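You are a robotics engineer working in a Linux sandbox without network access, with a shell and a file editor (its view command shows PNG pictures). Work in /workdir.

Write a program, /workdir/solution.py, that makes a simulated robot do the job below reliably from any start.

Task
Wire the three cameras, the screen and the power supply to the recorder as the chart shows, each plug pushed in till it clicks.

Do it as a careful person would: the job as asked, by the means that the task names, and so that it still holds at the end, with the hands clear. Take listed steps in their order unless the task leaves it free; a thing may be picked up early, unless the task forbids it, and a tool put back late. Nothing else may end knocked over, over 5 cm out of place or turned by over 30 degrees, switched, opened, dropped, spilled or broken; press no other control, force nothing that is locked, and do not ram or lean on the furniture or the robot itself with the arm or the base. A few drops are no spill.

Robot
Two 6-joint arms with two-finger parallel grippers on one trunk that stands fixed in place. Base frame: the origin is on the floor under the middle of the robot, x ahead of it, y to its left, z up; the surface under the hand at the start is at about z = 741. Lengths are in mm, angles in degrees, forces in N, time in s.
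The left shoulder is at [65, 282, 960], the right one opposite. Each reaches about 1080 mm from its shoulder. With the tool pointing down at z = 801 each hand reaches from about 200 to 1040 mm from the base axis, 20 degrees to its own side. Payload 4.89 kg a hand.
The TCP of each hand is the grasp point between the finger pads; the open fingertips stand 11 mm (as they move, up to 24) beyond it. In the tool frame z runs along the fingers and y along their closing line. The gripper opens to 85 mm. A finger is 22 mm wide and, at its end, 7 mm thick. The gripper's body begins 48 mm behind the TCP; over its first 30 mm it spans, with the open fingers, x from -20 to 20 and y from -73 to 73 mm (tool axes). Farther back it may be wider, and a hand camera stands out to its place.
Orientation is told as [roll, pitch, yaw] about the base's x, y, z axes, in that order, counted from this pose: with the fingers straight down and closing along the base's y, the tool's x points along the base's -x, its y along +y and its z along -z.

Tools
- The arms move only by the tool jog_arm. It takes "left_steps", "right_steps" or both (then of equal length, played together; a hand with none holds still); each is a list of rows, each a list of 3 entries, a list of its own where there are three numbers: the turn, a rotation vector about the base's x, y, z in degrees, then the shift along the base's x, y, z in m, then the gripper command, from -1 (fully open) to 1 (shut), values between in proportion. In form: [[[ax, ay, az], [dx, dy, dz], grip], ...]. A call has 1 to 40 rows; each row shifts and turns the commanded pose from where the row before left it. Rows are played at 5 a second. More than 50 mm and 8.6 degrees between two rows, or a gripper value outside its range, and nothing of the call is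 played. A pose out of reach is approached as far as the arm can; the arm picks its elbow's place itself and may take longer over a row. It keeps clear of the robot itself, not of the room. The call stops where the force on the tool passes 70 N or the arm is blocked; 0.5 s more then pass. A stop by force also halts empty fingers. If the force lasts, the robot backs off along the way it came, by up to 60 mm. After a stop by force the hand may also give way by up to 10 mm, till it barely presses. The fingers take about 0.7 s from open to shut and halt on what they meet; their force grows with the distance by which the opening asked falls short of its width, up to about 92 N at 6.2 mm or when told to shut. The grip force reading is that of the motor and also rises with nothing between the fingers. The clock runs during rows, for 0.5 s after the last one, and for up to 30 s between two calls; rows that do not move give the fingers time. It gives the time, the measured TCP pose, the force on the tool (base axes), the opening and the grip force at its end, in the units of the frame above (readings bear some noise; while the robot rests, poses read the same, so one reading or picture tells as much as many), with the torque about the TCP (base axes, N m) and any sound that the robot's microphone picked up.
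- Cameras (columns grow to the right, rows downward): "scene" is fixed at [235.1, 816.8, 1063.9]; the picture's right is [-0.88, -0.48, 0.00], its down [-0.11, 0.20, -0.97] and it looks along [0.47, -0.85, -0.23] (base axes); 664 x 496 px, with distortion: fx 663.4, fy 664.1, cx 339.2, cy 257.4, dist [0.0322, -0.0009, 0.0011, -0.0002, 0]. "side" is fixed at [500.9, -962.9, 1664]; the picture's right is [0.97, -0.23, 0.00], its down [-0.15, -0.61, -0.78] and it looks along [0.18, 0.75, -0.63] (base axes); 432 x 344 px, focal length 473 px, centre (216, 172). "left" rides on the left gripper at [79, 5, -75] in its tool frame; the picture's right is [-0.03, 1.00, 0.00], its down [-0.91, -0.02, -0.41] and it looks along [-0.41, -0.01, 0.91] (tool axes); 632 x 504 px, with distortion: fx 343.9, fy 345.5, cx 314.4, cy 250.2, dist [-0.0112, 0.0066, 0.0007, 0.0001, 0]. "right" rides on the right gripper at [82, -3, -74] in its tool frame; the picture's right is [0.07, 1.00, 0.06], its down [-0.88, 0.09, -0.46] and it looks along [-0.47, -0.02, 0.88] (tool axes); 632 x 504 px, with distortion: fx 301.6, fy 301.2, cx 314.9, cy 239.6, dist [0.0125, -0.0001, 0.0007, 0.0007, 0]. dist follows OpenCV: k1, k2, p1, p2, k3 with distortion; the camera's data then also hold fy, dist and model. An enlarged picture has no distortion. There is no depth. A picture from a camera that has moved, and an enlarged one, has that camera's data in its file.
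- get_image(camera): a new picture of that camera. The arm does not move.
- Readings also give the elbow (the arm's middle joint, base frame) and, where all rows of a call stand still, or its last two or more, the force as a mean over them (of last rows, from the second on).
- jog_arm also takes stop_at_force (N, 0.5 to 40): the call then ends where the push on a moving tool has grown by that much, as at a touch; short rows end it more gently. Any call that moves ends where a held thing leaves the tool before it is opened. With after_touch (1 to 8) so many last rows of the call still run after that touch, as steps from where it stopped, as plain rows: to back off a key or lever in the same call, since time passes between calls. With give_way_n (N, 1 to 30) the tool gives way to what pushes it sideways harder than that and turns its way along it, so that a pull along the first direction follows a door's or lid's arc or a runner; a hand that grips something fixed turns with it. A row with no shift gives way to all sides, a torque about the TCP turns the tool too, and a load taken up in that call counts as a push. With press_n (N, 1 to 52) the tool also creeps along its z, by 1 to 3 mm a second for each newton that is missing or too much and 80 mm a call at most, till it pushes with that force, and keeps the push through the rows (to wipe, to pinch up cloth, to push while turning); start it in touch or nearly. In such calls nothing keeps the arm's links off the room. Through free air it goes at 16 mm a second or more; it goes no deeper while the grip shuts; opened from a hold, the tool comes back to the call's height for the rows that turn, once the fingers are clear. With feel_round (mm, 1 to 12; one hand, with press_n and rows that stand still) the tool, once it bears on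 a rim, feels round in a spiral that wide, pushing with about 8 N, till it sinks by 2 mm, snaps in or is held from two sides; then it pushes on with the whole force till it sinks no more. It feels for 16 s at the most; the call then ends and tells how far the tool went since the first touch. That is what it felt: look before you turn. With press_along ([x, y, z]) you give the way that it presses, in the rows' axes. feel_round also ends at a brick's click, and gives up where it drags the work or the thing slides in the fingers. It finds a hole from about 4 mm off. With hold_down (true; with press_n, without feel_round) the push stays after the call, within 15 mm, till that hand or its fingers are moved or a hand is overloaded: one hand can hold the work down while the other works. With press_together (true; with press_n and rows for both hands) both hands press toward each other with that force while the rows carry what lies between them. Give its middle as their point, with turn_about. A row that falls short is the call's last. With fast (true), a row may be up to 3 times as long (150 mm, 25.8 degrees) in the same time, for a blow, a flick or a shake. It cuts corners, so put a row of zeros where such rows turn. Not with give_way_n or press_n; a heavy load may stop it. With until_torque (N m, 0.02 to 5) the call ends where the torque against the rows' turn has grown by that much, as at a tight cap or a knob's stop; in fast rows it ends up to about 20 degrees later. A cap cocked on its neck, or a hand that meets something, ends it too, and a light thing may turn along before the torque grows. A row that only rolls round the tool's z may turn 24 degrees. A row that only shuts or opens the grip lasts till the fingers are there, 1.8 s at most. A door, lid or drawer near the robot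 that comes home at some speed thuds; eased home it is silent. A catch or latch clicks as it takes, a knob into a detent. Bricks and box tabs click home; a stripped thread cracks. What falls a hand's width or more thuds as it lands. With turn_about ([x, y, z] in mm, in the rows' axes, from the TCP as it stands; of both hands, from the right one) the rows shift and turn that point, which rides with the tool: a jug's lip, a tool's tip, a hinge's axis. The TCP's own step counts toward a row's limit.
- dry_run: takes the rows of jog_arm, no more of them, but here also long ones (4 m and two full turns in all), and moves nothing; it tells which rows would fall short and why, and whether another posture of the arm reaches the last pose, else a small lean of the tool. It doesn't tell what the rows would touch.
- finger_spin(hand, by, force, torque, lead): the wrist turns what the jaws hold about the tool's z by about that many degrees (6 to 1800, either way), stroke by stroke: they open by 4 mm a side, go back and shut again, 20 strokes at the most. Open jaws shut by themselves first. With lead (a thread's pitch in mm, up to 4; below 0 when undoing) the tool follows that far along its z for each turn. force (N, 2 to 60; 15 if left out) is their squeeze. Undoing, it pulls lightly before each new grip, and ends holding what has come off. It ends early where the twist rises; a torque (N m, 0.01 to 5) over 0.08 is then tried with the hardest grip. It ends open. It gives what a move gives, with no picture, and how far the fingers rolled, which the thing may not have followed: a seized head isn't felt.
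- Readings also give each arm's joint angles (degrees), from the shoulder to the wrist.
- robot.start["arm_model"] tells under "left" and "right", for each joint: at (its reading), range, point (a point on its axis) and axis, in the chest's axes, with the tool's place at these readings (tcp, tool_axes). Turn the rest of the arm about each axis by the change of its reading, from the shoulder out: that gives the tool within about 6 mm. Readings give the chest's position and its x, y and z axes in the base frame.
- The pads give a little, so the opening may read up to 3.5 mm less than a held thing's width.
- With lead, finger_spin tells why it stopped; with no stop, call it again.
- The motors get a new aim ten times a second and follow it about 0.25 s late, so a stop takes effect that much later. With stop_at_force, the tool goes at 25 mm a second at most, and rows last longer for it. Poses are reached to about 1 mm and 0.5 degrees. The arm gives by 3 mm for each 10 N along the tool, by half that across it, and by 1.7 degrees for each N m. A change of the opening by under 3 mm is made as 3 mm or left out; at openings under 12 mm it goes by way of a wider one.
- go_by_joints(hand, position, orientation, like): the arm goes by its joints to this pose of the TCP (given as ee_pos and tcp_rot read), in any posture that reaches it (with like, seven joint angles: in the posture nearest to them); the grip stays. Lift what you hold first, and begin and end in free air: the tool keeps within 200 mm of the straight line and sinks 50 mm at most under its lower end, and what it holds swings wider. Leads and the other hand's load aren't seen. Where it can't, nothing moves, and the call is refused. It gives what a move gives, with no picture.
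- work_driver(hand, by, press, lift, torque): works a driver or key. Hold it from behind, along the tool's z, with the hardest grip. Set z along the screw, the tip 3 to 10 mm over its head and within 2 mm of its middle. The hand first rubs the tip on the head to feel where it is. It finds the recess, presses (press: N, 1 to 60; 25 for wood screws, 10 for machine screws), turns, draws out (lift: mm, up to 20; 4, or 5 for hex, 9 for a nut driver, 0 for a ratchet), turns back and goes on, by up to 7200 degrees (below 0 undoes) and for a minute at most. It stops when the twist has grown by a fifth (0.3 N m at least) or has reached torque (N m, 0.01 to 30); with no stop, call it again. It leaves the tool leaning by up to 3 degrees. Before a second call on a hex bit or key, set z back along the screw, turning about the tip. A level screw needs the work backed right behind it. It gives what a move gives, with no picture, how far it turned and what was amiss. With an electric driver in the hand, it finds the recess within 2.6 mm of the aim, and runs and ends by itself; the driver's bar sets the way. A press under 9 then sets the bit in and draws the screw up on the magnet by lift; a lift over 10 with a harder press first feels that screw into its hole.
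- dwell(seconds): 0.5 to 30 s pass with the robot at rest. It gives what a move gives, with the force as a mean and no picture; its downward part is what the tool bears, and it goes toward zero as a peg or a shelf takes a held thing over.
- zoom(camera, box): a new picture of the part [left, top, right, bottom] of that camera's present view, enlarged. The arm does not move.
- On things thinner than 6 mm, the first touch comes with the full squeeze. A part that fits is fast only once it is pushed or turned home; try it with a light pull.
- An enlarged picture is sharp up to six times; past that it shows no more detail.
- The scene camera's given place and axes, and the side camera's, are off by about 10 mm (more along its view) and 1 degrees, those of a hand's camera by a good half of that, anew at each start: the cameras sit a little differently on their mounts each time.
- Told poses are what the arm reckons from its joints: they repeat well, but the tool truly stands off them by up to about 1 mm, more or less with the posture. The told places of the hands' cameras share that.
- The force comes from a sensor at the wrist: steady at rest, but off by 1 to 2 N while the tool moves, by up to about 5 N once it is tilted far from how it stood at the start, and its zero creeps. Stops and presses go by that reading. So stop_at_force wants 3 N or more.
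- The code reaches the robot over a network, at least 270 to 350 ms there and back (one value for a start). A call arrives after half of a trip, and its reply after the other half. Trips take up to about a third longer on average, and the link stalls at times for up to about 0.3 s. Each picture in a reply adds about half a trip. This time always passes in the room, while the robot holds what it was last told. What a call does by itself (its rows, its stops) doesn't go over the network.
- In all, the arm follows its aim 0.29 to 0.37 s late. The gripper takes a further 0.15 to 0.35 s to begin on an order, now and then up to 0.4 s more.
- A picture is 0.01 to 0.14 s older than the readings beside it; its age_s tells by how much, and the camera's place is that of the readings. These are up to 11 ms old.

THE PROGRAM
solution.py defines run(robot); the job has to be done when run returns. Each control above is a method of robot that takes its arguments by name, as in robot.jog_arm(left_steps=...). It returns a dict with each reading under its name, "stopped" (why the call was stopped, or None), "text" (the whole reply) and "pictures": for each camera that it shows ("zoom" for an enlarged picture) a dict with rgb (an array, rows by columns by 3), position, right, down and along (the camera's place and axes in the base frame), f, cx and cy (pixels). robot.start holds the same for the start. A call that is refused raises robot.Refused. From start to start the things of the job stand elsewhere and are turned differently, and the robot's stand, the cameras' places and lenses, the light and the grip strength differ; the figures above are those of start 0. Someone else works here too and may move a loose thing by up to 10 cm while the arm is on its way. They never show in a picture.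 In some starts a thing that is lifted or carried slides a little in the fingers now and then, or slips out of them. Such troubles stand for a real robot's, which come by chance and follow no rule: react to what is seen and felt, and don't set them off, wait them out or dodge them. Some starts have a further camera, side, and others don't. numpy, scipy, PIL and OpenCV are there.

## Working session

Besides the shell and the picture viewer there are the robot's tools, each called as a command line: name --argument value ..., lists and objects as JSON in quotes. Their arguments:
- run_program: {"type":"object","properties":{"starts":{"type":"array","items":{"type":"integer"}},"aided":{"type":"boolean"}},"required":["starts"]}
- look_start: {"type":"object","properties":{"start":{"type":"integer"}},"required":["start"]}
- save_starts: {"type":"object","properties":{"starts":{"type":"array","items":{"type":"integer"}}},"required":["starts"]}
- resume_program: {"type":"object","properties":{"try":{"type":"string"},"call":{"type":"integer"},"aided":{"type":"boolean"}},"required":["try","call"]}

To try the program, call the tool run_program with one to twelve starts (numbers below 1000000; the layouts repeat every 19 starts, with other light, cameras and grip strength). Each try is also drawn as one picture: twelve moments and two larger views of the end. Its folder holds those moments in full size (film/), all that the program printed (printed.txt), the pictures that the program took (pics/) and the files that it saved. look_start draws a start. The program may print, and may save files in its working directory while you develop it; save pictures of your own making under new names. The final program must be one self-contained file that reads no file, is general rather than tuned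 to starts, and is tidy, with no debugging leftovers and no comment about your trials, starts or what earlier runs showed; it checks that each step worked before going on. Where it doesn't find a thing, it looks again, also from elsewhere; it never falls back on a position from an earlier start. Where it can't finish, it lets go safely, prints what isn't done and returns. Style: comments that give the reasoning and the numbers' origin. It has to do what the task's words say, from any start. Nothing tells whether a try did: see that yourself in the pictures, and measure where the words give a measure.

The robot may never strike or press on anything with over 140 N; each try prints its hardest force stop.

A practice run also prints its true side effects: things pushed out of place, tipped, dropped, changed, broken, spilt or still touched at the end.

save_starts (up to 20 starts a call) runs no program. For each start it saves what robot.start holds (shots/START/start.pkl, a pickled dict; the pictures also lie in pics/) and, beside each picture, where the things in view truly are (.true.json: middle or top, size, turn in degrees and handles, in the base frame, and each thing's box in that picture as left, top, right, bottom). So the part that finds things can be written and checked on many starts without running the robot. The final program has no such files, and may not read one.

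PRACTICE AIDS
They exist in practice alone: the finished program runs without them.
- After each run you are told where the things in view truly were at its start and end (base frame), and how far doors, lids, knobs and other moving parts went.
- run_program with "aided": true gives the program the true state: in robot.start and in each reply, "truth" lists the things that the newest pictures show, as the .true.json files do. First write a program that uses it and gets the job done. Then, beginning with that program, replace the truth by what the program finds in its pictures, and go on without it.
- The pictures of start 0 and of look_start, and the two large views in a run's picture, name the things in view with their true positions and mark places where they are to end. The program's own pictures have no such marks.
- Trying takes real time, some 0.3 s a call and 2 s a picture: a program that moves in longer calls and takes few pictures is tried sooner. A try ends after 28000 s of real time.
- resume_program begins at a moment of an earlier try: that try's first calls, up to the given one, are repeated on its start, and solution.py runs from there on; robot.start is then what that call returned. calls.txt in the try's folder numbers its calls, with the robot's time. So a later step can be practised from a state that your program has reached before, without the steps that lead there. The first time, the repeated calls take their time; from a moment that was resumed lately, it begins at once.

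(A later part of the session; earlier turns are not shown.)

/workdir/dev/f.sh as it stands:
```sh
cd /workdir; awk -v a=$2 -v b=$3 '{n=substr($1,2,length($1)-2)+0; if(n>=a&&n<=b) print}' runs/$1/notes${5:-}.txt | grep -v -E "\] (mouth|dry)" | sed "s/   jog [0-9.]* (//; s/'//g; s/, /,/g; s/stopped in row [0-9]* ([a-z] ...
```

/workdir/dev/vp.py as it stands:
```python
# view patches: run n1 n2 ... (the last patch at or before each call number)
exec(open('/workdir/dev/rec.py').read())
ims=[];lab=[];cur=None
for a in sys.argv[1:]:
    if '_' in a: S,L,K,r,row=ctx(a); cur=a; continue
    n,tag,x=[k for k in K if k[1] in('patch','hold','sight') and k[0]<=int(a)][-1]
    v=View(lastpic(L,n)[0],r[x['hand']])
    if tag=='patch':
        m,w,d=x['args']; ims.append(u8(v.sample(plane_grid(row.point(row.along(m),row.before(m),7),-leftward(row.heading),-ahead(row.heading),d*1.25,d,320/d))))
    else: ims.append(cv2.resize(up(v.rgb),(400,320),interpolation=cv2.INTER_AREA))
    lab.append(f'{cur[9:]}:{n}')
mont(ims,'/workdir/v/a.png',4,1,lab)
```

View /workdir/runs/014_start49/film.png

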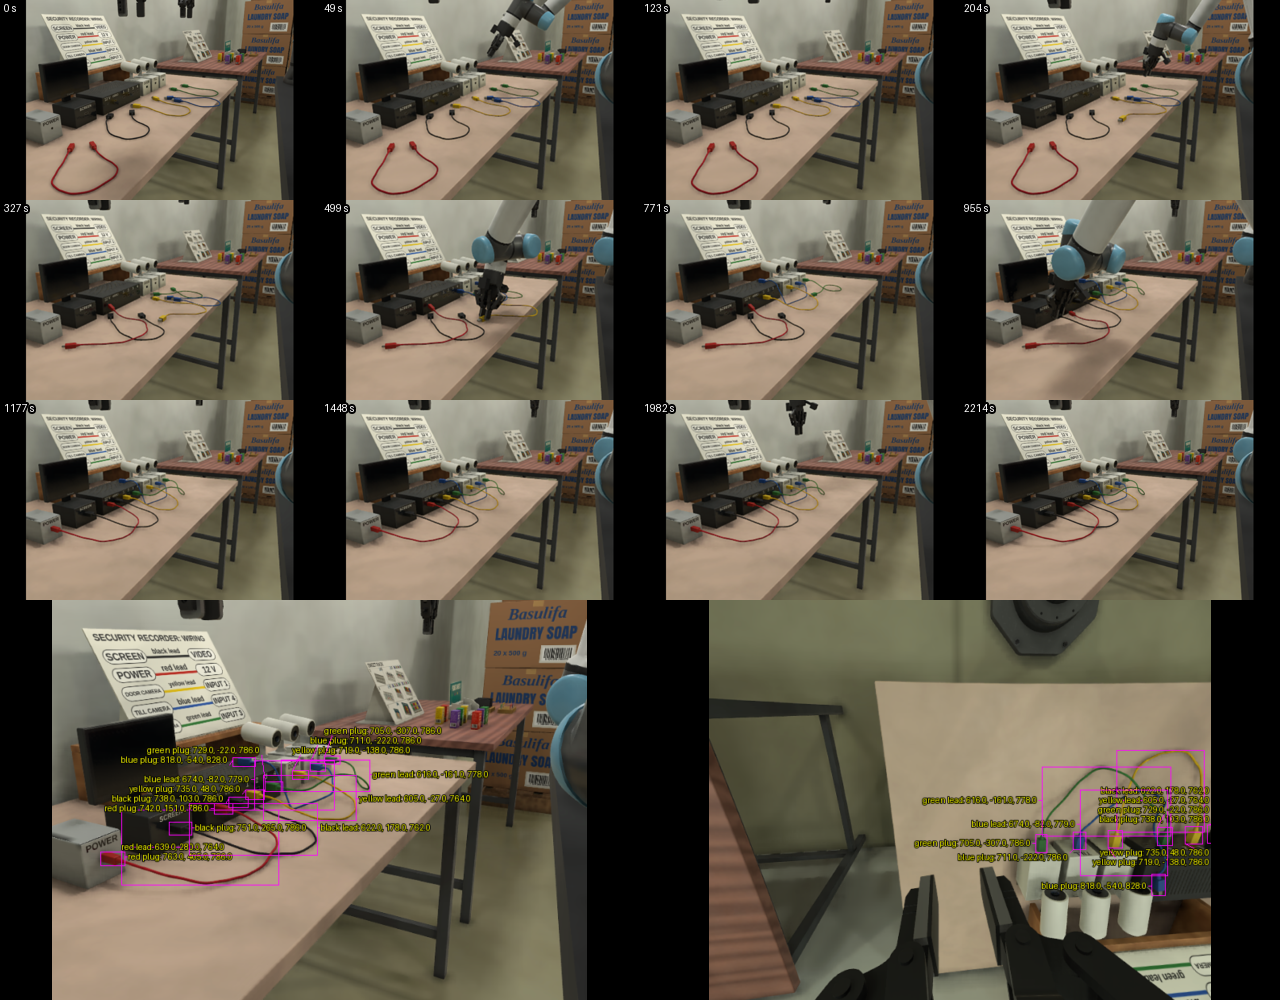

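```bash
cd /workdir && sh dev/f.sh 014_start49 322 365 210 2; python dev/vp.py 014_start49 324 336 339 358 363
```

```text
[323]r,[676.2,-166.0,1018.8],[3.9,0.2,-5.0],F,[-0.7,-0.2,0.5],w,24.0) []
[324] plug green [0.97] [ 683.1 -139.2  754.3] 30.3
[324] plug green [0.96] [ 638.6 -252.   754.3] -43.8
[324] == lane green DOOR tilt 0
[325] draw right grip [-5.  0. -6.] by [-50.  50.   0.] -35
[326]r,[678.9,-140.7,831.0],[0.1,-0.1,30.1],F,[-0.3,-0.4,0.2],w,24.0) []
[327]r,[679.2,-140.5,770.8],[0.1,-0.1,30.1],F,[-1.3,-0.8,1.6],w,24.0) []
[328]r,[679.2,-140.6,771.1],[0.1,-0.1,30.1],F,[-0.2,-1.0,0.9],w,16.8) []
[328] cord width 16.8 24.0
[329]r,[629.0,-87.4,793.6],[0.3,0.0,-5.1],F,[-0.5,-0.6,0.1],w,16.8) []
[330]r,[629.0,-87.8,771.7],[0.3,0.1,-5.0],F,[-0.1,-1.1,1.8],w,16.8) []
[331]r,[628.9,-87.8,771.6],[0.3,0.1,-5.0],F,[-0.4,-0.5,0.3],w,24.0) []
[332]r,[623.2,-87.0,831.0],[0.3,0.1,-5.0],F,[-0.1,-0.1,-0.3],w,24.0) []
[334]r,[571.0,0.7,1177.1],[-3.9,-0.1,-5.0],F,[-0.6,-0.5,-0.2],w,24.0) [heard: thud]
[335] plug yellow [0.71] [587.6 -61.8 754.3] -65.0
[335] plug yellow [0.71] [587.6 -61.8 754.3] -65.0
[335] plug green [0.89] [639.  -88.2 754.3] 46.7
[335] plug green [0.95] [ 638.1 -251.3  754.3] -47.3
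[335] plug black [0.58,0.56] [723.6 184.  753.3] -54.5
[335] plug black [0.57,0.51] [618.3 135.6 753.3] -40.4
[335] plug red [0.4] [749.5 165.5 753.3] -12.3
[338]r,[591.7,-43.5,1019.3],[0.2,0.2,-5.1],F,[-0.1,-0.1,0.3],w,24.0) []
[339] plug yellow [0.77] [588.3 -61.5 754.3] -64.6
[339] == yellow DOOR right [588. -61. 754.] -65 off [-0.2,0.0,0.3,0.0,0.0,0.4] crowd True clear True tilt 0
[340] draw right grip [ 8. -0. -6.] by [-30.  50.   0.] 60
[341]r,[593.0,-68.1,830.7],[0.1,0.0,-64.7],F,[-0.4,-0.7,0.3],w,24.0) []
[342]r,[592.6,-68.2,770.7],[0.2,0.0,-64.7],F,[-0.5,-0.4,0.7],w,24.0) [: guard]
[343]r,[593.0,-68.1,771.8],[0.2,0.0,-64.7],F,[-0.2,-0.5,0.5],w,24.0) []
[344]r,[593.0,-68.2,771.8],[0.2,0.0,-64.7],F,[-0.3,-0.3,0.5],w,17.2) []
[344] cord width 17.2 23.4
[345]r,[567.8,-12.3,794.6],[-0.1,-0.1,-5.0],F,[3.5,-3.7,0.1],w,17.2) []
[346]r,[566.8,-11.5,773.0],[0.0,0.0,-5.0],F,[0.9,-1.4,0.2],w,17.2) []
[347]r,[566.9,-11.1,773.1],[0.0,0.0,-5.1],F,[1.8,-2.2,0.4],w,23.6) []
[348]r,[562.9,-13.0,832.2],[-0.2,-0.2,-5.2],F,[5.7,-5.0,-2.0],w,24.0) []
[350]r,[583.4,-46.5,939.4],[-0.3,-2.6,-5.5],F,[12.8,-4.6,-14.7],w,18.8) [: the force on the tool passed its limit at 113 N (the readings are from after the stop)]
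[352]r,[586.4,-57.4,949.2],[-1.3,-5.8,-6.3],F,[12.3,-2.6,-15.8],w,19.6) [: the force on the tool passed its limit at 84 N (the readings are from after the stop)]
[354]r,[567.9,-64.1,965.7],[-1.9,-9.5,-6.5],F,[2.3,-1.5,-1.8],w,24.0) [heard: pop,: the force on the tool passed its limit at 112 N (the readings are from after the stop)]
[355]r,[497.4,-499.5,1132.4],[0.3,0.2,0.1],F,[-0.1,-0.7,0.2],w,24.0) []
[357]l,[556.7,-59.5,1179.9],[4.5,0.3,-4.7],F,[0.3,0.5,-1.1],w,24.0) []
[358] plug yellow [0.87] [563.1 -23.2 754.3] -52.1
[358] plug yellow [0.87] [563.1 -23.2 754.3] -52.1
[358] plug green [0.73] [638.6 -88.8 754.3] 46.9
[358] plug green [0.92] [ 637.9 -252.   754.3] -46.7
[358] plug black [0.27,0.05] [723.2 182.9 753.3] -55.0
[358] plug black [0.4,0.42] [618.3 134.7 757.3] -37.3
[358] plug black [0.23,0.17] [720.2 188.6 753.3] -61.5
[358] plug red [0.43] [736.  170.9 753.3] -9.4
[359]l,[498.0,501.4,1129.2],[0.4,0.2,0.0],F,[-0.2,0.8,-1.2],w,24.0) []
[362]r,[562.0,11.1,1022.8],[-3.7,0.3,-4.7],F,[-0.5,-0.9,-0.1],w,24.0) []
[363] plug yellow [0.97] [564.2 -21.8 754.3] -51.6
[363] == yellow DOOR right [564. -22. 754.] -52 off [-0.7,0.7,0.3,0.0,0.0,0.4] crowd False clear True tilt 0
[365]r,[555.7,-12.7,835.8],[0.3,-20.0,-51.7],F,[-0.2,-0.3,-0.2],w,24.0) []
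```

View /workdir/v/a.png

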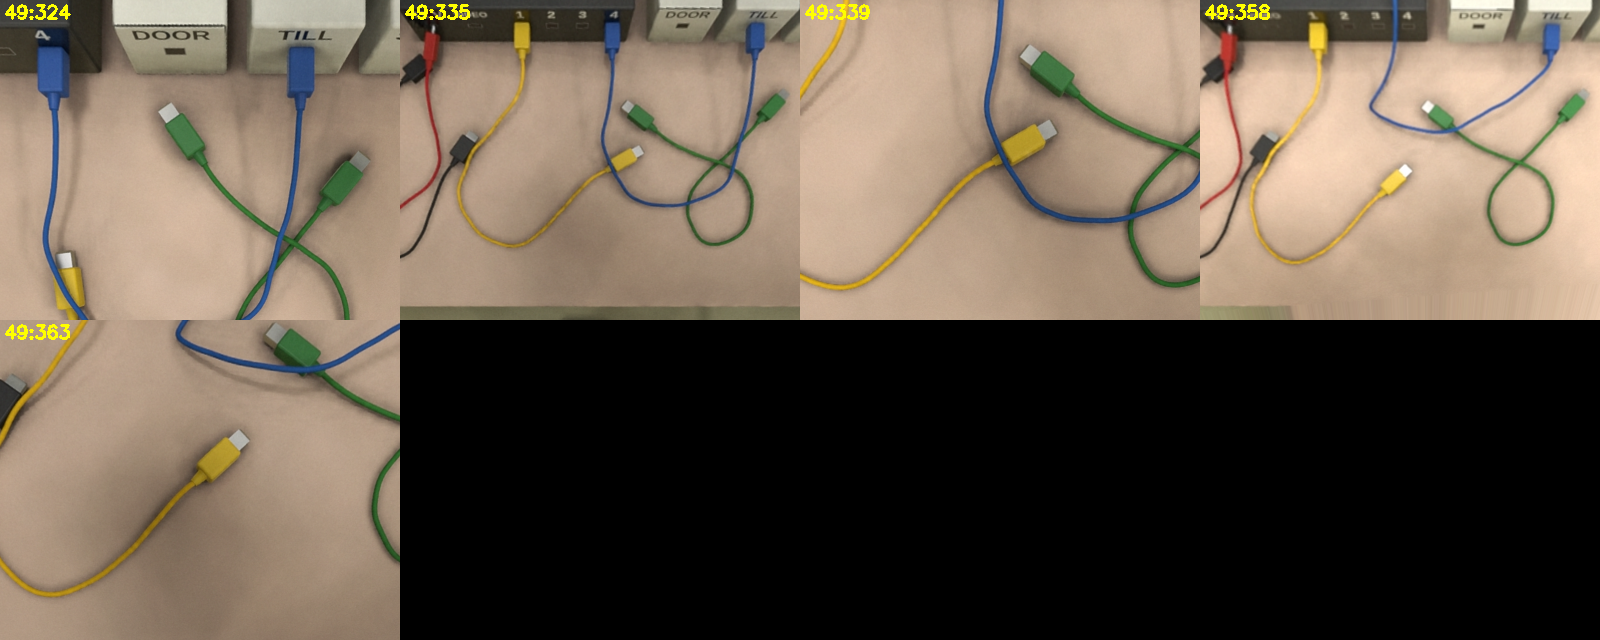

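```bash
cd /workdir && grep -c -E "passed its limit|thud" runs/01[123]_start*/notes.txt | grep -v ":0"; cat > solution.py <<'EOF'
import numpy as np, cv2
def run(robot):
    def jog(d, op, n=1, rot=(0,0,0), **k):
        g = 1 - 2*op/85
        r = robot.jog_arm(right_steps=[[[x/n for x in rot], [x/1000/n for x in d], g]]*n + [[[0,0,0],[0,0,0],g]], **k)
        print(d, op, r['right_ee_pos'], r['right_wrist_force'], r['right_ft_torque'], r['right_grip_width'], r['stopped'] and r['stopped'][:60])
        return r
    ims = []
    def shot(r):
        ims.append(cv2.resize(robot.get_image(camera='right')['pictures']['right']['rgb'], (480, 380)))
        p = np.array(r['right_ee_pos']) - sc['position']
        u = sc['cx'] + sc['f'] * (p @ sc['right']) / (p @ sc['along']); v = sc['cy'] + sc['f'] * (p @ sc['down']) / (p @ sc['along'])
        ims.append(cv2.resize(robot.zoom(camera='scene', box=[int(u-65), int(v-45), int(u+65), int(v+55)])['pictures']['zoom']['rgb'], (480, 380)))
    sc = robot.get_image(camera='scene')['pictures']['scene']
    shot(robot.start)
    shot(jog((0,0,60), 24, 6, stop_at_force=8))
    shot(jog((0,0,0), 55))
    shot(jog((30,-30,-20), 55, 4, stop_at_force=8))
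    shot(jog((0,0,0), 85))
    shot(jog((0,0,150), 85, 10, stop_at_force=6))
    cv2.imwrite('m.png', np.vstack([np.hstack(ims[i:i+4]) for i in (0,4,8)])[..., ::-1])
EOF
```

```text
(no output)
```

resume_program --try "014_start49" --call 348

```text
start 49: the program ran to its end; ended at 641 s after 18 calls; force stops 0; side effects: cctv green lead b was dropped, not set down; picture: runs/015_start49/film.png
truly, at the start (base frame, mm): red lead middle [581.0, 499.0, 749.0]; red plug middle [689.0, 427.0, 753.0], turned -154.0 degrees; red plug middle [640.0, 393.0, 753.0], turned -124.0 degrees; black lead middle [615.0, 246.0, 749.0]; black plug middle [726.0, 186.0, 753.0], turned -165.0 degrees; black plug middle [669.0, 121.0, 753.0], turned -150.0 degrees; yellow lead middle [549.0, 18.0, 749.0]; yellow plug middle [689.0, 48.0, 754.0], turned -84.0 degrees; yellow plug middle [657.0, -75.0, 754.0], turned -119.0 degrees; blue lead middle [460.0, -124.0, 749.0]; blue plug middle [557.0, -86.0, 754.0], turned -96.0 degrees; blue plug middle [601.0, -109.0, 754.0], turned -64.0 degrees; green lead middle [496.0, -271.0, 749.0]; green plug middle [638.0, -256.0, 754.0], turned -106.0 degrees; green plug middle [605.0, -344.0, 754.0], turned -104.0 degrees
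truly, at the end (base frame, mm): red lead middle [607.0, 263.0, 751.0]; red plug middle [697.0, 419.0, 753.0], turned -55.0 degrees; red plug middle [737.0, 158.0, 777.0], turned -110.0 degrees; black lead middle [576.0, 242.0, 749.0]; black plug middle [724.0, 185.0, 753.0], turned -145.0 degrees; black plug middle [619.0, 136.0, 753.0], turned -130.0 degrees; yellow lead middle [564.0, 94.0, 757.0]; yellow plug middle [735.0, 48.0, 786.0], turned -95.0 degrees; yellow plug middle [565.0, -24.0, 754.0], turned -142.0 degrees; blue lead middle [603.0, -94.0, 769.0]; blue plug middle [725.0, -56.0, 787.0], turned -96.0 degrees; blue plug middle [711.0, -222.0, 787.0], turned -97.0 degrees; green lead middle [550.0, -177.0, 750.0]; green plug middle [639.0, -253.0, 754.0], turned -137.0 degrees; green plug middle [640.0, -87.0, 754.0], turned -43.0 degrees; wiring chart middle [1036.0, -95.0, 1000.0], turned -95.0 degrees
(0, 0, 60) 24 [565.6, -15.1, 861.6] [5.0, -4.3, -2.0] [0.0, -0.08, 0.02] 24.4 stopped in row 4 (right hand): the force on the tool changed
(0, 0, 0) 55 [568.4, -18.1, 859.5] [7.8, -6.7, 0.6] [-0.02, -0.1, 0.02] 56.9 None
(30, -30, -20) 55 [594.3, -44.0, 841.7] [-0.2, -0.5, 0.3] [0.07, -0.04, 0.01] 54.4 None
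(0, 0, 0) 85 [594.2, -44.0, 841.8] [-0.4, -0.6, 0.3] [0.07, -0.08, 0.01] 85.2 None
(0, 0, 150) 85 [594.5, -43.8, 992.3] [-0.5, -0.3, -0.1] [0.02, -0.09, 0.0] 85.2 None
```

View /workdir/runs/015_start49/m.png

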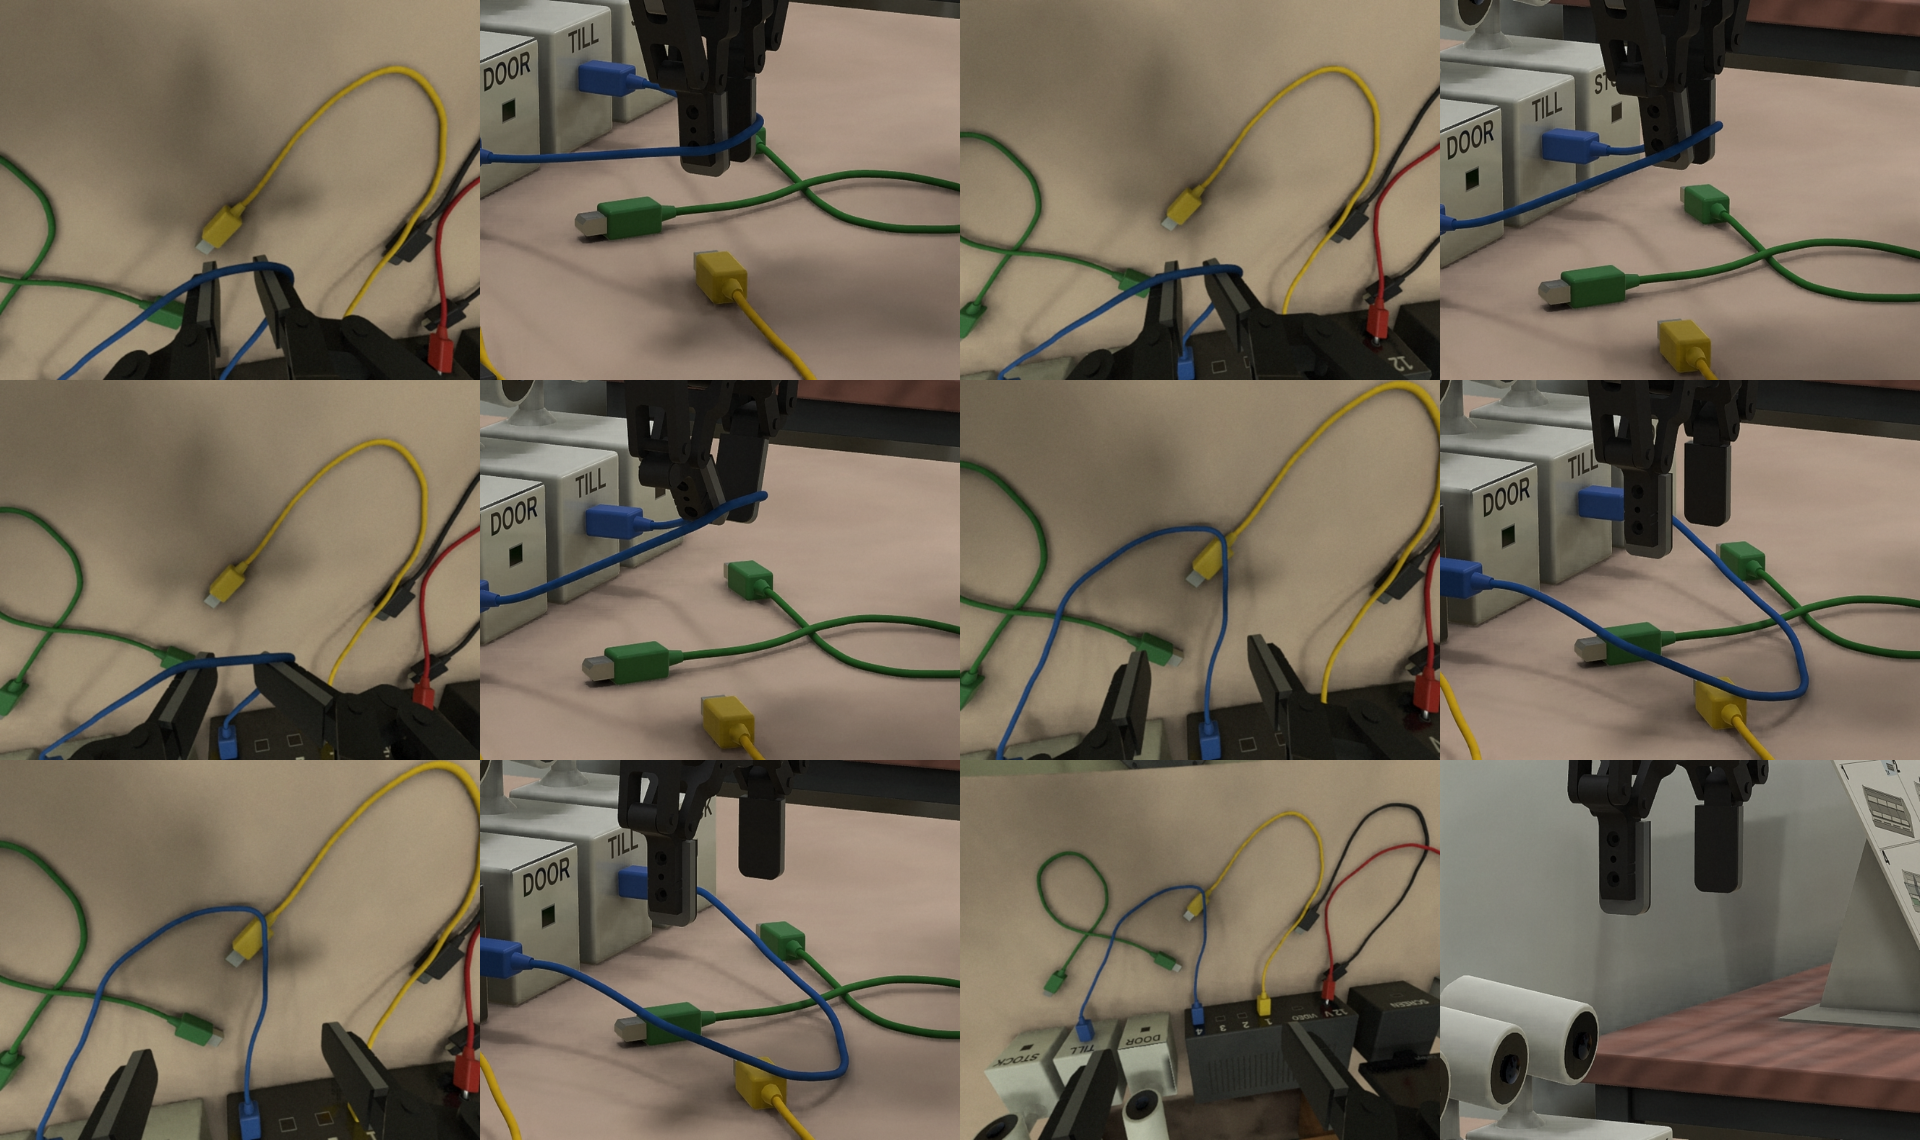

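```bash
cd /workdir && cat > solution.py <<'EOF'
import numpy as np, cv2
def run(robot):
    def jog(d, op, n=1, rot=(0,0,0), **k):
        g = 1 - 2*op/85
        r = robot.jog_arm(right_steps=[[[x/n for x in rot], [x/1000/n for x in d], g]]*n + [[[0,0,0],[0,0,0],g]], **k)
        print(d, op, r['right_ee_pos'], r['right_wrist_force'], r['right_ft_torque'], r['right_grip_width'], r['stopped'] and r['stopped'][:60], 'thud' in r['text'])
        return r
    ims = []
    def shot(r):
        ims.append(cv2.resize(robot.get_image(camera='right')['pictures']['right']['rgb'], (400, 320)))
        p = np.array(r['right_ee_pos']) - sc['position']
        u = sc['cx'] + sc['f'] * (p @ sc['right']) / (p @ sc['along']); v = sc['cy'] + sc['f'] * (p @ sc['down']) / (p @ sc['along'])
        ims.append(cv2.resize(robot.zoom(camera='scene', box=[int(u-65), int(v-45), int(u+65), int(v+55)])['pictures']['zoom']['rgb'], (400, 320)))
    sc = robot.get_image(camera='scene')['pictures']['scene']
    shot(robot.start)
    shot(jog((0,0,0), 45))
    shot(jog((0,0,0), 60))
    shot(jog((0,0,0), 85))
    cv2.imwrite('m.png', np.vstack([np.hstack(ims[i:i+4]) for i in (0,4)])[..., ::-1])
EOF
cat src/d_plugs.py
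```

```text
# ---------------------------------------------------------------- seeing plugs
# A plug's pose is (middle of its body, axes), with x toward its nose and z out of a broad face.

TABLE_TINT = np.array([1.0, 0.96, 0.79])  # the table's colour when the black lead is grey
BOOT_LENGTH = 10.0                        # the cone between body and cord, 9 to 6 mm thick
ON_TABLE, SAG = [0, 1, 5], [2, 4]         # what is free of x, y, z, roll, pitch, yaw


def unit(vectors):
    return vectors / np.linalg.norm(vectors, axis=-1, keepdims=True)


def placed(pose, points):
    return pose[0] + np.asarray(points) @ pose[1].T


def composed(pose, inner):
    return placed(pose, inner[0]), pose[1] @ inner[1]


def inverted(pose):
    return -pose[0] @ pose[1], pose[1].T


def nudged(pose, freedoms, amounts):
    change = np.zeros(6)
    change[freedoms] = amounts
    return composed(pose, (change[:3], turned(*change[3:])))


def disc(diameter):
    return cv2.getStructuringElement(cv2.MORPH_ELLIPSE, (diameter, diameter))


@lru_cache(maxsize=None)
def plug_parts(kind):
    """Points on a plug's convex parts: the body, its edges rounded, and the boot running into the cord."""
    ways = unit(np.random.default_rng(0).normal(size=(600, 3)))
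    body = np.sign(ways) * (np.array(kind.body) / 2 - 2) + 2 * ways
    boot = [(-kind.body[0] / 2 - back, radius * np.cos(angle), radius * np.sin(angle))
            for back, radius in ((0, 4.5), (BOOT_LENGTH + 5, 2.3)) for angle in np.radians(range(0, 360, 15))]
    return body, np.array(boot)


def outline(kind, pose, view):
    """Points a mm apart on a plug's silhouette, and their outward normals, in the plug's axes."""
    eye = placed(inverted(pose), view.eye)

    def flat(points):  # the picture, scaled to mm at the plug
        return np.float32(view.project(placed(pose, points)) * np.linalg.norm(eye) / view.picture["f"])

    hulls = [part[cv2.convexHull(flat(part), returnPoints=False)[:, 0]] for part in plug_parts(kind)]
    pieces = []
    for hull, other in zip(hulls, map(flat, hulls[::-1])):
        loop = np.vstack([hull, hull[:1]])
        run = np.append(0, np.cumsum(np.linalg.norm(np.diff(flat(loop), axis=0), axis=1)))
        behind, points, beyond = (np.stack([np.interp(np.arange(0.5, run[-1] - 0.5) + lead, run, column)
                                            for column in loop.T], axis=1) for lead in (-0.3, 0, 0.3))
        normals = unit(np.cross(beyond - behind, points - eye))
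        normals *= np.sign(np.sum(normals * (points - hull.mean(axis=0)), axis=1, keepdims=True))
        free = [cv2.pointPolygonTest(other, pixel.tolist(), True) < -0.7 for pixel in flat(points)]
        pieces.append(np.stack([points, normals])[:, free])
    return np.concatenate(pieces, axis=1)


def likeness(view, mask, kind, pose, shifts=np.zeros((1, 3)), gap=1.0):
    """For each shift, the share of the outline with the plug's colour inside it and none outside."""
    points, normals = outline(kind, pose, view)[:, ::2]
    core, inside, outside = (lookup(mask, view.project(placed(pose, spots + shifts[:, None])))
                             for spots in (points / 2, points - gap * normals, points + gap * normals))
    return (inside * (1 - outside)).mean(axis=1) * core.mean(axis=1)


def search_pose(view, mask, kind, pose, freedoms, reaches, step, angles):
    """The likeliest pose on a coarse grid of two shifts and one turn."""
    spots = list(product(*(np.arange(-reach, reach + 0.1, step) for reach in reaches)))
    shifts = np.zeros((len(spots), 3))
    shifts[:, freedoms[:2]] = spots
    best = []
    for angle in angles:
        trial = nudged(pose, freedoms[2], angle)
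        scores = likeness(view, mask, kind, trial, shifts, gap=step)
        best.append((scores.max(), nudged(trial, [0, 1, 2], shifts[scores.argmax()])))
    return max(best, key=lambda scored: scored[0])[1]


def fit_pose(view, mask, kind, pose, freedoms):
    """Draw the outline onto the mask's edges, then onto the picture's, which no threshold shifts."""
    channels = cv2.split(cv2.GaussianBlur(view.rgb.astype(np.float32), (0, 0), 0.8))
    pixel = np.linalg.norm(pose[0] - view.eye) / view.picture["f"]
    for images, reach in (([mask], 2.5), ([mask], 1.5), (channels, 0.6), (channels, 0.4)):
        points, normals = outline(kind, pose, view)
        steps = np.arange(-reach - 2 * pixel, reach + 2 * pixel, pixel / 4)
        pixels = view.project(placed(pose, points[:, None] + steps[:, None] * normals[:, None]))
        slopes = [ndimage.gaussian_filter1d(lookup(image, pixels), 4, order=1, mode="nearest") for image in images]
        strength = -slopes[0] if len(images) == 1 else np.linalg.norm(slopes, axis=0)
        weights = np.clip(strength.max(axis=1) / (np.percentile(strength.max(axis=1), 80) + 1e-6), 0, 0.5) * 2
        edges = pixels[np.arange(len(points)), strength.argmax(axis=1)]
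        outward = unit(pixels[:, -1] - pixels[:, 0]) * (pixel * weights)[:, None]

        def misses(amounts):
            seen = view.project(placed(nudged(pose, freedoms, amounts), points))
            return np.append(np.sum((seen - edges) * outward, axis=1), 0.02 * amounts)

        fit = least_squares(misses, np.zeros(len(freedoms)), loss="cauchy", f_scale=reach / 4)
        pose = nudged(pose, freedoms, fit.x)
    return pose


def sag(view, mask, kind, pose):
    """By how much a plug that is seen from behind and above is higher and more nose down than a pose.

    Only its front and rear edges are used, as the pads at its sides mirror its colour.
    """
    eye = placed(inverted(pose), view.eye)

    def elevation(points):
        return np.arctan2(points[..., 2] - eye[2], points[..., 0] - eye[0]) * np.linalg.norm(eye)

    end, half = kind.body[0] / 2, kind.body[1] / 2 - 1.5
    steps, edges = np.arange(-4, 24, 0.1), []
    # The finger on the camera's side hides part of each edge, and the boot most of the rear one.
    # The boot and other things of the same colour only lengthen the plug, so short lines count.
    for way, hidden, share in ((1, 0.45, 30), (-1, 0.05, 10)):
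        across = np.linspace(-half, max(half - hidden * abs(eye[1]), 2 - half), 31) * np.copysign(1, eye[1])
        lines = [[(way * end, y, way * z) for z in steps] for y in across]
        inside = ndimage.uniform_filter1d(lookup(mask, view.project(placed(pose, lines))), 15) > 0.5
        exits = steps[np.argmax(inside[:, :-1] & ~inside[:, 1:], axis=1)] + 0.25  # a mask loses the blurred rim
        exits[inside.all(axis=1)] = steps[-1]
        edges.append(elevation(way * np.array([end, 0, np.percentile(exits, share)])))

    def misses(amounts):
        seen = elevation(placed(nudged((np.zeros(3), np.eye(3)), SAG, amounts), plug_parts(kind)[0]))
        return seen.max() - edges[0], seen.min() - edges[1]

    return least_squares(misses, np.zeros(2), bounds=(-30, 30)).x


def balance(view, table):
    """The picture scaled to the table's colour, taken from the brighter half of some of its points."""
    seen = view.sample(table).reshape(-1, 3)
    brightness = seen.sum(axis=1)
    ground = np.median(seen[brightness >= np.median(brightness)], axis=0)
    return cv2.GaussianBlur(view.rgb.astype(np.float32), (0, 0), 0.8) / (ground + 1) * TABLE_TINT


class Patch:
    """A part of the table seen from above, with maps of it that have a pixel to the mm."""

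    LEVEL = 7.0  # the height of a lying plug's axis

    def __init__(self, hand, row, seated, middle, width, depth):
        self.row, self.seated = row, seated  # {label: pose of its plug}
        middle = row.point(row.along(middle), row.before(middle), self.LEVEL)
        self.grid = plane_grid(middle, -leftward(row.heading), -ahead(row.heading), width, depth, 1)
        self.view = hand.look(self.grid) or hand.look()
        self.seen = self.view.shows(self.grid) & hand.past_fingers(self.grid) & row.over_table(self.grid)
        sight = (self.view.eye - self.grid) / (self.view.eye[2] - middle[2])
        for height in (0, 35, 70):
            self.seen &= ~row.in_device(self.grid + (height - self.LEVEL) * sight)
        if not self.seen.any():
            raise Trouble("the table is out of view")
        balanced = balance(self.view, self.grid[self.seen][None, ::20])
        self.masks = {colour: np.float32(mask) for colour, mask in colour_masks(balanced).items()}
        pixels = self.view.project(self.grid)
        self.noses = np.zeros_like(self.seen)  # metal has no colour to tell it by; plugs() fills these in
        self.maps = {colour: cv2.morphologyEx(np.uint8((lookup(mask, pixels) > 0.5) & self.seen), cv2.MORPH_OPEN, disc(3))
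                     for colour, mask in self.masks.items()}

    def cells(self, points):
        """Where points show on the maps."""
        eye, corner = self.view.eye, self.grid[0, 0]
        points = np.asarray(points)
        level = eye + (points - eye) * (corner[2] - eye[2]) / (points[..., 2:] - eye[2])
        return (corner - level) @ np.array([leftward(self.row.heading), ahead(self.row.heading)]).T

    def covered(self, kind, pose, margin):
        """The map of one plug, grown by a margin."""
        cover = np.zeros(self.seen.shape, np.uint8)
        for part in plug_parts(kind):
            cv2.fillConvexPoly(cover, cv2.convexHull(np.round(self.cells(placed(pose, part))).astype(np.int32)), 1)
        return cv2.dilate(cover, disc(2 * margin + 1)) > 0

    def nose(self, kind, pose, margin):
        return self.covered(replace(kind, body=kind.nose), nudged(pose, 0, (kind.body[0] + kind.nose[0]) / 2), margin)

    def seated_plugs(self, lead):
        return [self.seated[label] for label in lead.ends if label in self.seated]

    def plugs(self, lead):
        """Poses of the lead's plugs that lie here, the clearest first; seated ones are passed over."""
        kind, mask = lead.kind, self.masks[lead.colour]
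        thickness = cv2.distanceTransform(cv2.morphologyEx(self.maps[lead.colour], cv2.MORPH_CLOSE, disc(3)),
                                          cv2.DIST_L2, 5)
        for pose in self.seated_plugs(lead):
            thickness[self.covered(kind, pose, 6)] = 0
        found = []
        for _ in range(8):
            spot = np.unravel_index(thickness.argmax(), thickness.shape)
            if thickness[spot] < 4.8:  # a cord's half width is 2.5 mm, a plug's 6.5 or more
                break
            fits = []
            # A flat plug that lies on its side looks different; a squarer one tells only in the fingers.
            for roll in (0, 90) if kind.body[1] - kind.body[2] > 4 else (0,):
                middle = self.grid[spot] + (kind.body[1 if roll else 2] / 2 - self.LEVEL) * UP
                shape = replace(kind, body=(kind.body[0], kind.body[2], kind.body[1])) if roll else kind
                pose = search_pose(self.view, mask, shape, (middle, np.eye(3)), ON_TABLE, (12, 12), 1.5, range(0, 360, 8))
                pose = fit_pose(self.view, mask, shape, pose, ON_TABLE)
                fits.append((likeness(self.view, mask, shape, pose, gap=1.5)[0] - roll / 900, nudged(pose, 3, roll)))
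            score, pose = max(fits, key=lambda fit: fit[0])
            NOTE('plug', lead.colour, [round(float(f[0]), 2) for f in fits], pose[0].round(1), round(heading_of(pose[1][:, 0]), 1), level=2)  # DEV
            if score > 0.4 and all(np.linalg.norm(pose[0] - other[0]) > 10 for _, other in found):
                found.append((score, pose))
                thickness[self.covered(kind, pose, 4)] = 0
                self.noses |= self.nose(kind, pose, 0)
            cv2.circle(thickness, (int(spot[1]), int(spot[0])), 10, 0, -1)
        return [pose for _, pose in sorted(found, key=lambda fit: -fit[0])]

    def cord(self, lead, plug, loose=True):
        """Poses every 4 mm along the cord from the boot on, as far as it can be followed."""
        ridge = self.maps[lead.colour].astype(np.float32)
        for other_end in self.seated_plugs(lead) if loose else []:  # where the two cross, keep off that one
            ridge[self.cord_map(lead, other_end, loose=False)] *= 0.5
        ridge = cv2.GaussianBlur(ridge, (0, 0), 2.0)
        place, heading = placed(plug, [-lead.kind.body[0] / 2 - BOOT_LENGTH, 0, 0]), heading_of(plug[1][:, 0])
        poses = []
        while len(poses) < 30:
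            score, heading = max((lookup(ridge, self.cells(place - np.outer([4, 4, 8, 12], ahead(heading + bend)))).mean()
                                  - abs(bend) / 400, heading + bend) for bend in range(-21, 22, 3))
            if score < 0.15:
                break
            place = place - 4 * ahead(heading)
            poses.append((place, turned(yaw=heading)))
        return poses

    def cord_map(self, lead, plug, loose=True):
        places = [placed(plug, [-lead.kind.body[0] / 2, 0, 0])] + [place for place, _ in self.cord(lead, plug, loose)]
        line = np.round(self.cells(places)).astype(np.int32)
        return cv2.polylines(np.zeros(self.seen.shape, np.uint8), [line], False, 1, 9) > 0

    def clutter(self, lead, plug):
        """Maps of all that lies here but this plug and its own cord, and of the plugs among that."""
        own = self.covered(lead.kind, plug, 2) | self.cord_map(lead, plug)
        for other_end in self.seated_plugs(lead):
            own &= ~self.cord_map(lead, other_end, loose=False)
        maps = {**self.maps, lead.colour: self.maps[lead.colour] * ~own}
        # The plug's metal nose and the shade at its foot may look black.
        maps["black"] = maps["black"] * ~own * ~self.nose(lead.kind, plug, 4)
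        maps["metal"] = np.uint8(self.noses & ~self.nose(lead.kind, plug, 2))
        things = [cv2.morphologyEx(each, cv2.MORPH_OPEN, disc(3)) for each in maps.values()]
        plugs = [cv2.morphologyEx(each, cv2.MORPH_OPEN, disc(9)) for each in maps.values()]
        return np.max(things, axis=0).astype(np.float32), np.max(plugs, axis=0).astype(np.float32)
```

resume_program --try "014_start49" --call 332

```text
start 49: the program ran to its end; ended at 588 s after 12 calls; force stops 0; side effects: none; picture: runs/016_start49/film.png
truly, at the start (base frame, mm): red lead middle [581.0, 499.0, 749.0]; red plug middle [689.0, 427.0, 753.0], turned -154.0 degrees; red plug middle [640.0, 393.0, 753.0], turned -124.0 degrees; black lead middle [615.0, 246.0, 749.0]; black plug middle [726.0, 186.0, 753.0], turned -165.0 degrees; black plug middle [669.0, 121.0, 753.0], turned -150.0 degrees; yellow lead middle [549.0, 18.0, 749.0]; yellow plug middle [689.0, 48.0, 754.0], turned -84.0 degrees; yellow plug middle [657.0, -75.0, 754.0], turned -119.0 degrees; blue lead middle [460.0, -124.0, 749.0]; blue plug middle [557.0, -86.0, 754.0], turned -96.0 degrees; blue plug middle [601.0, -109.0, 754.0], turned -64.0 degrees; green lead middle [496.0, -271.0, 749.0]; green plug middle [638.0, -256.0, 754.0], turned -106.0 degrees; green plug middle [605.0, -344.0, 754.0], turned -104.0 degrees
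truly, at the end (base frame, mm): red lead middle [607.0, 263.0, 751.0]; red plug middle [697.0, 419.0, 753.0], turned -55.0 degrees; red plug middle [737.0, 158.0, 777.0], turned -110.0 degrees; black lead middle [576.0, 242.0, 749.0]; black plug middle [724.0, 185.0, 753.0], turned -145.0 degrees; black plug middle [618.0, 136.0, 753.0], turned -130.0 degrees; yellow lead middle [575.0, 76.0, 757.0]; yellow plug middle [735.0, 48.0, 786.0], turned -95.0 degrees; yellow plug middle [589.0, -63.0, 754.0], turned -155.0 degrees; blue lead middle [595.0, -123.0, 765.0]; blue plug middle [726.0, -56.0, 786.0], turned -95.0 degrees; blue plug middle [712.0, -223.0, 786.0], turned -95.0 degrees; green lead middle [548.0, -184.0, 750.0]; green plug middle [639.0, -253.0, 754.0], turned -134.0 degrees; green plug middle [654.0, -105.0, 754.0], turned -56.0 degrees; wiring chart middle [1036.0, -95.0, 1000.0], turned -95.0 degrees
(0, 0, 0) 45 [623.2, -87.0, 831.2] [-0.4, 0.0, -0.1] [-0.01, -0.07, 0.01] 45.1 None False
(0, 0, 0) 60 [623.2, -87.0, 831.2] [-0.1, -0.1, 0.0] [0.01, -0.03, 0.01] 60.0 None False
(0, 0, 0) 85 [623.2, -87.0, 831.2] [-0.2, 0.0, -0.1] [0.0, -0.03, 0.01] 85.2 None False
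```

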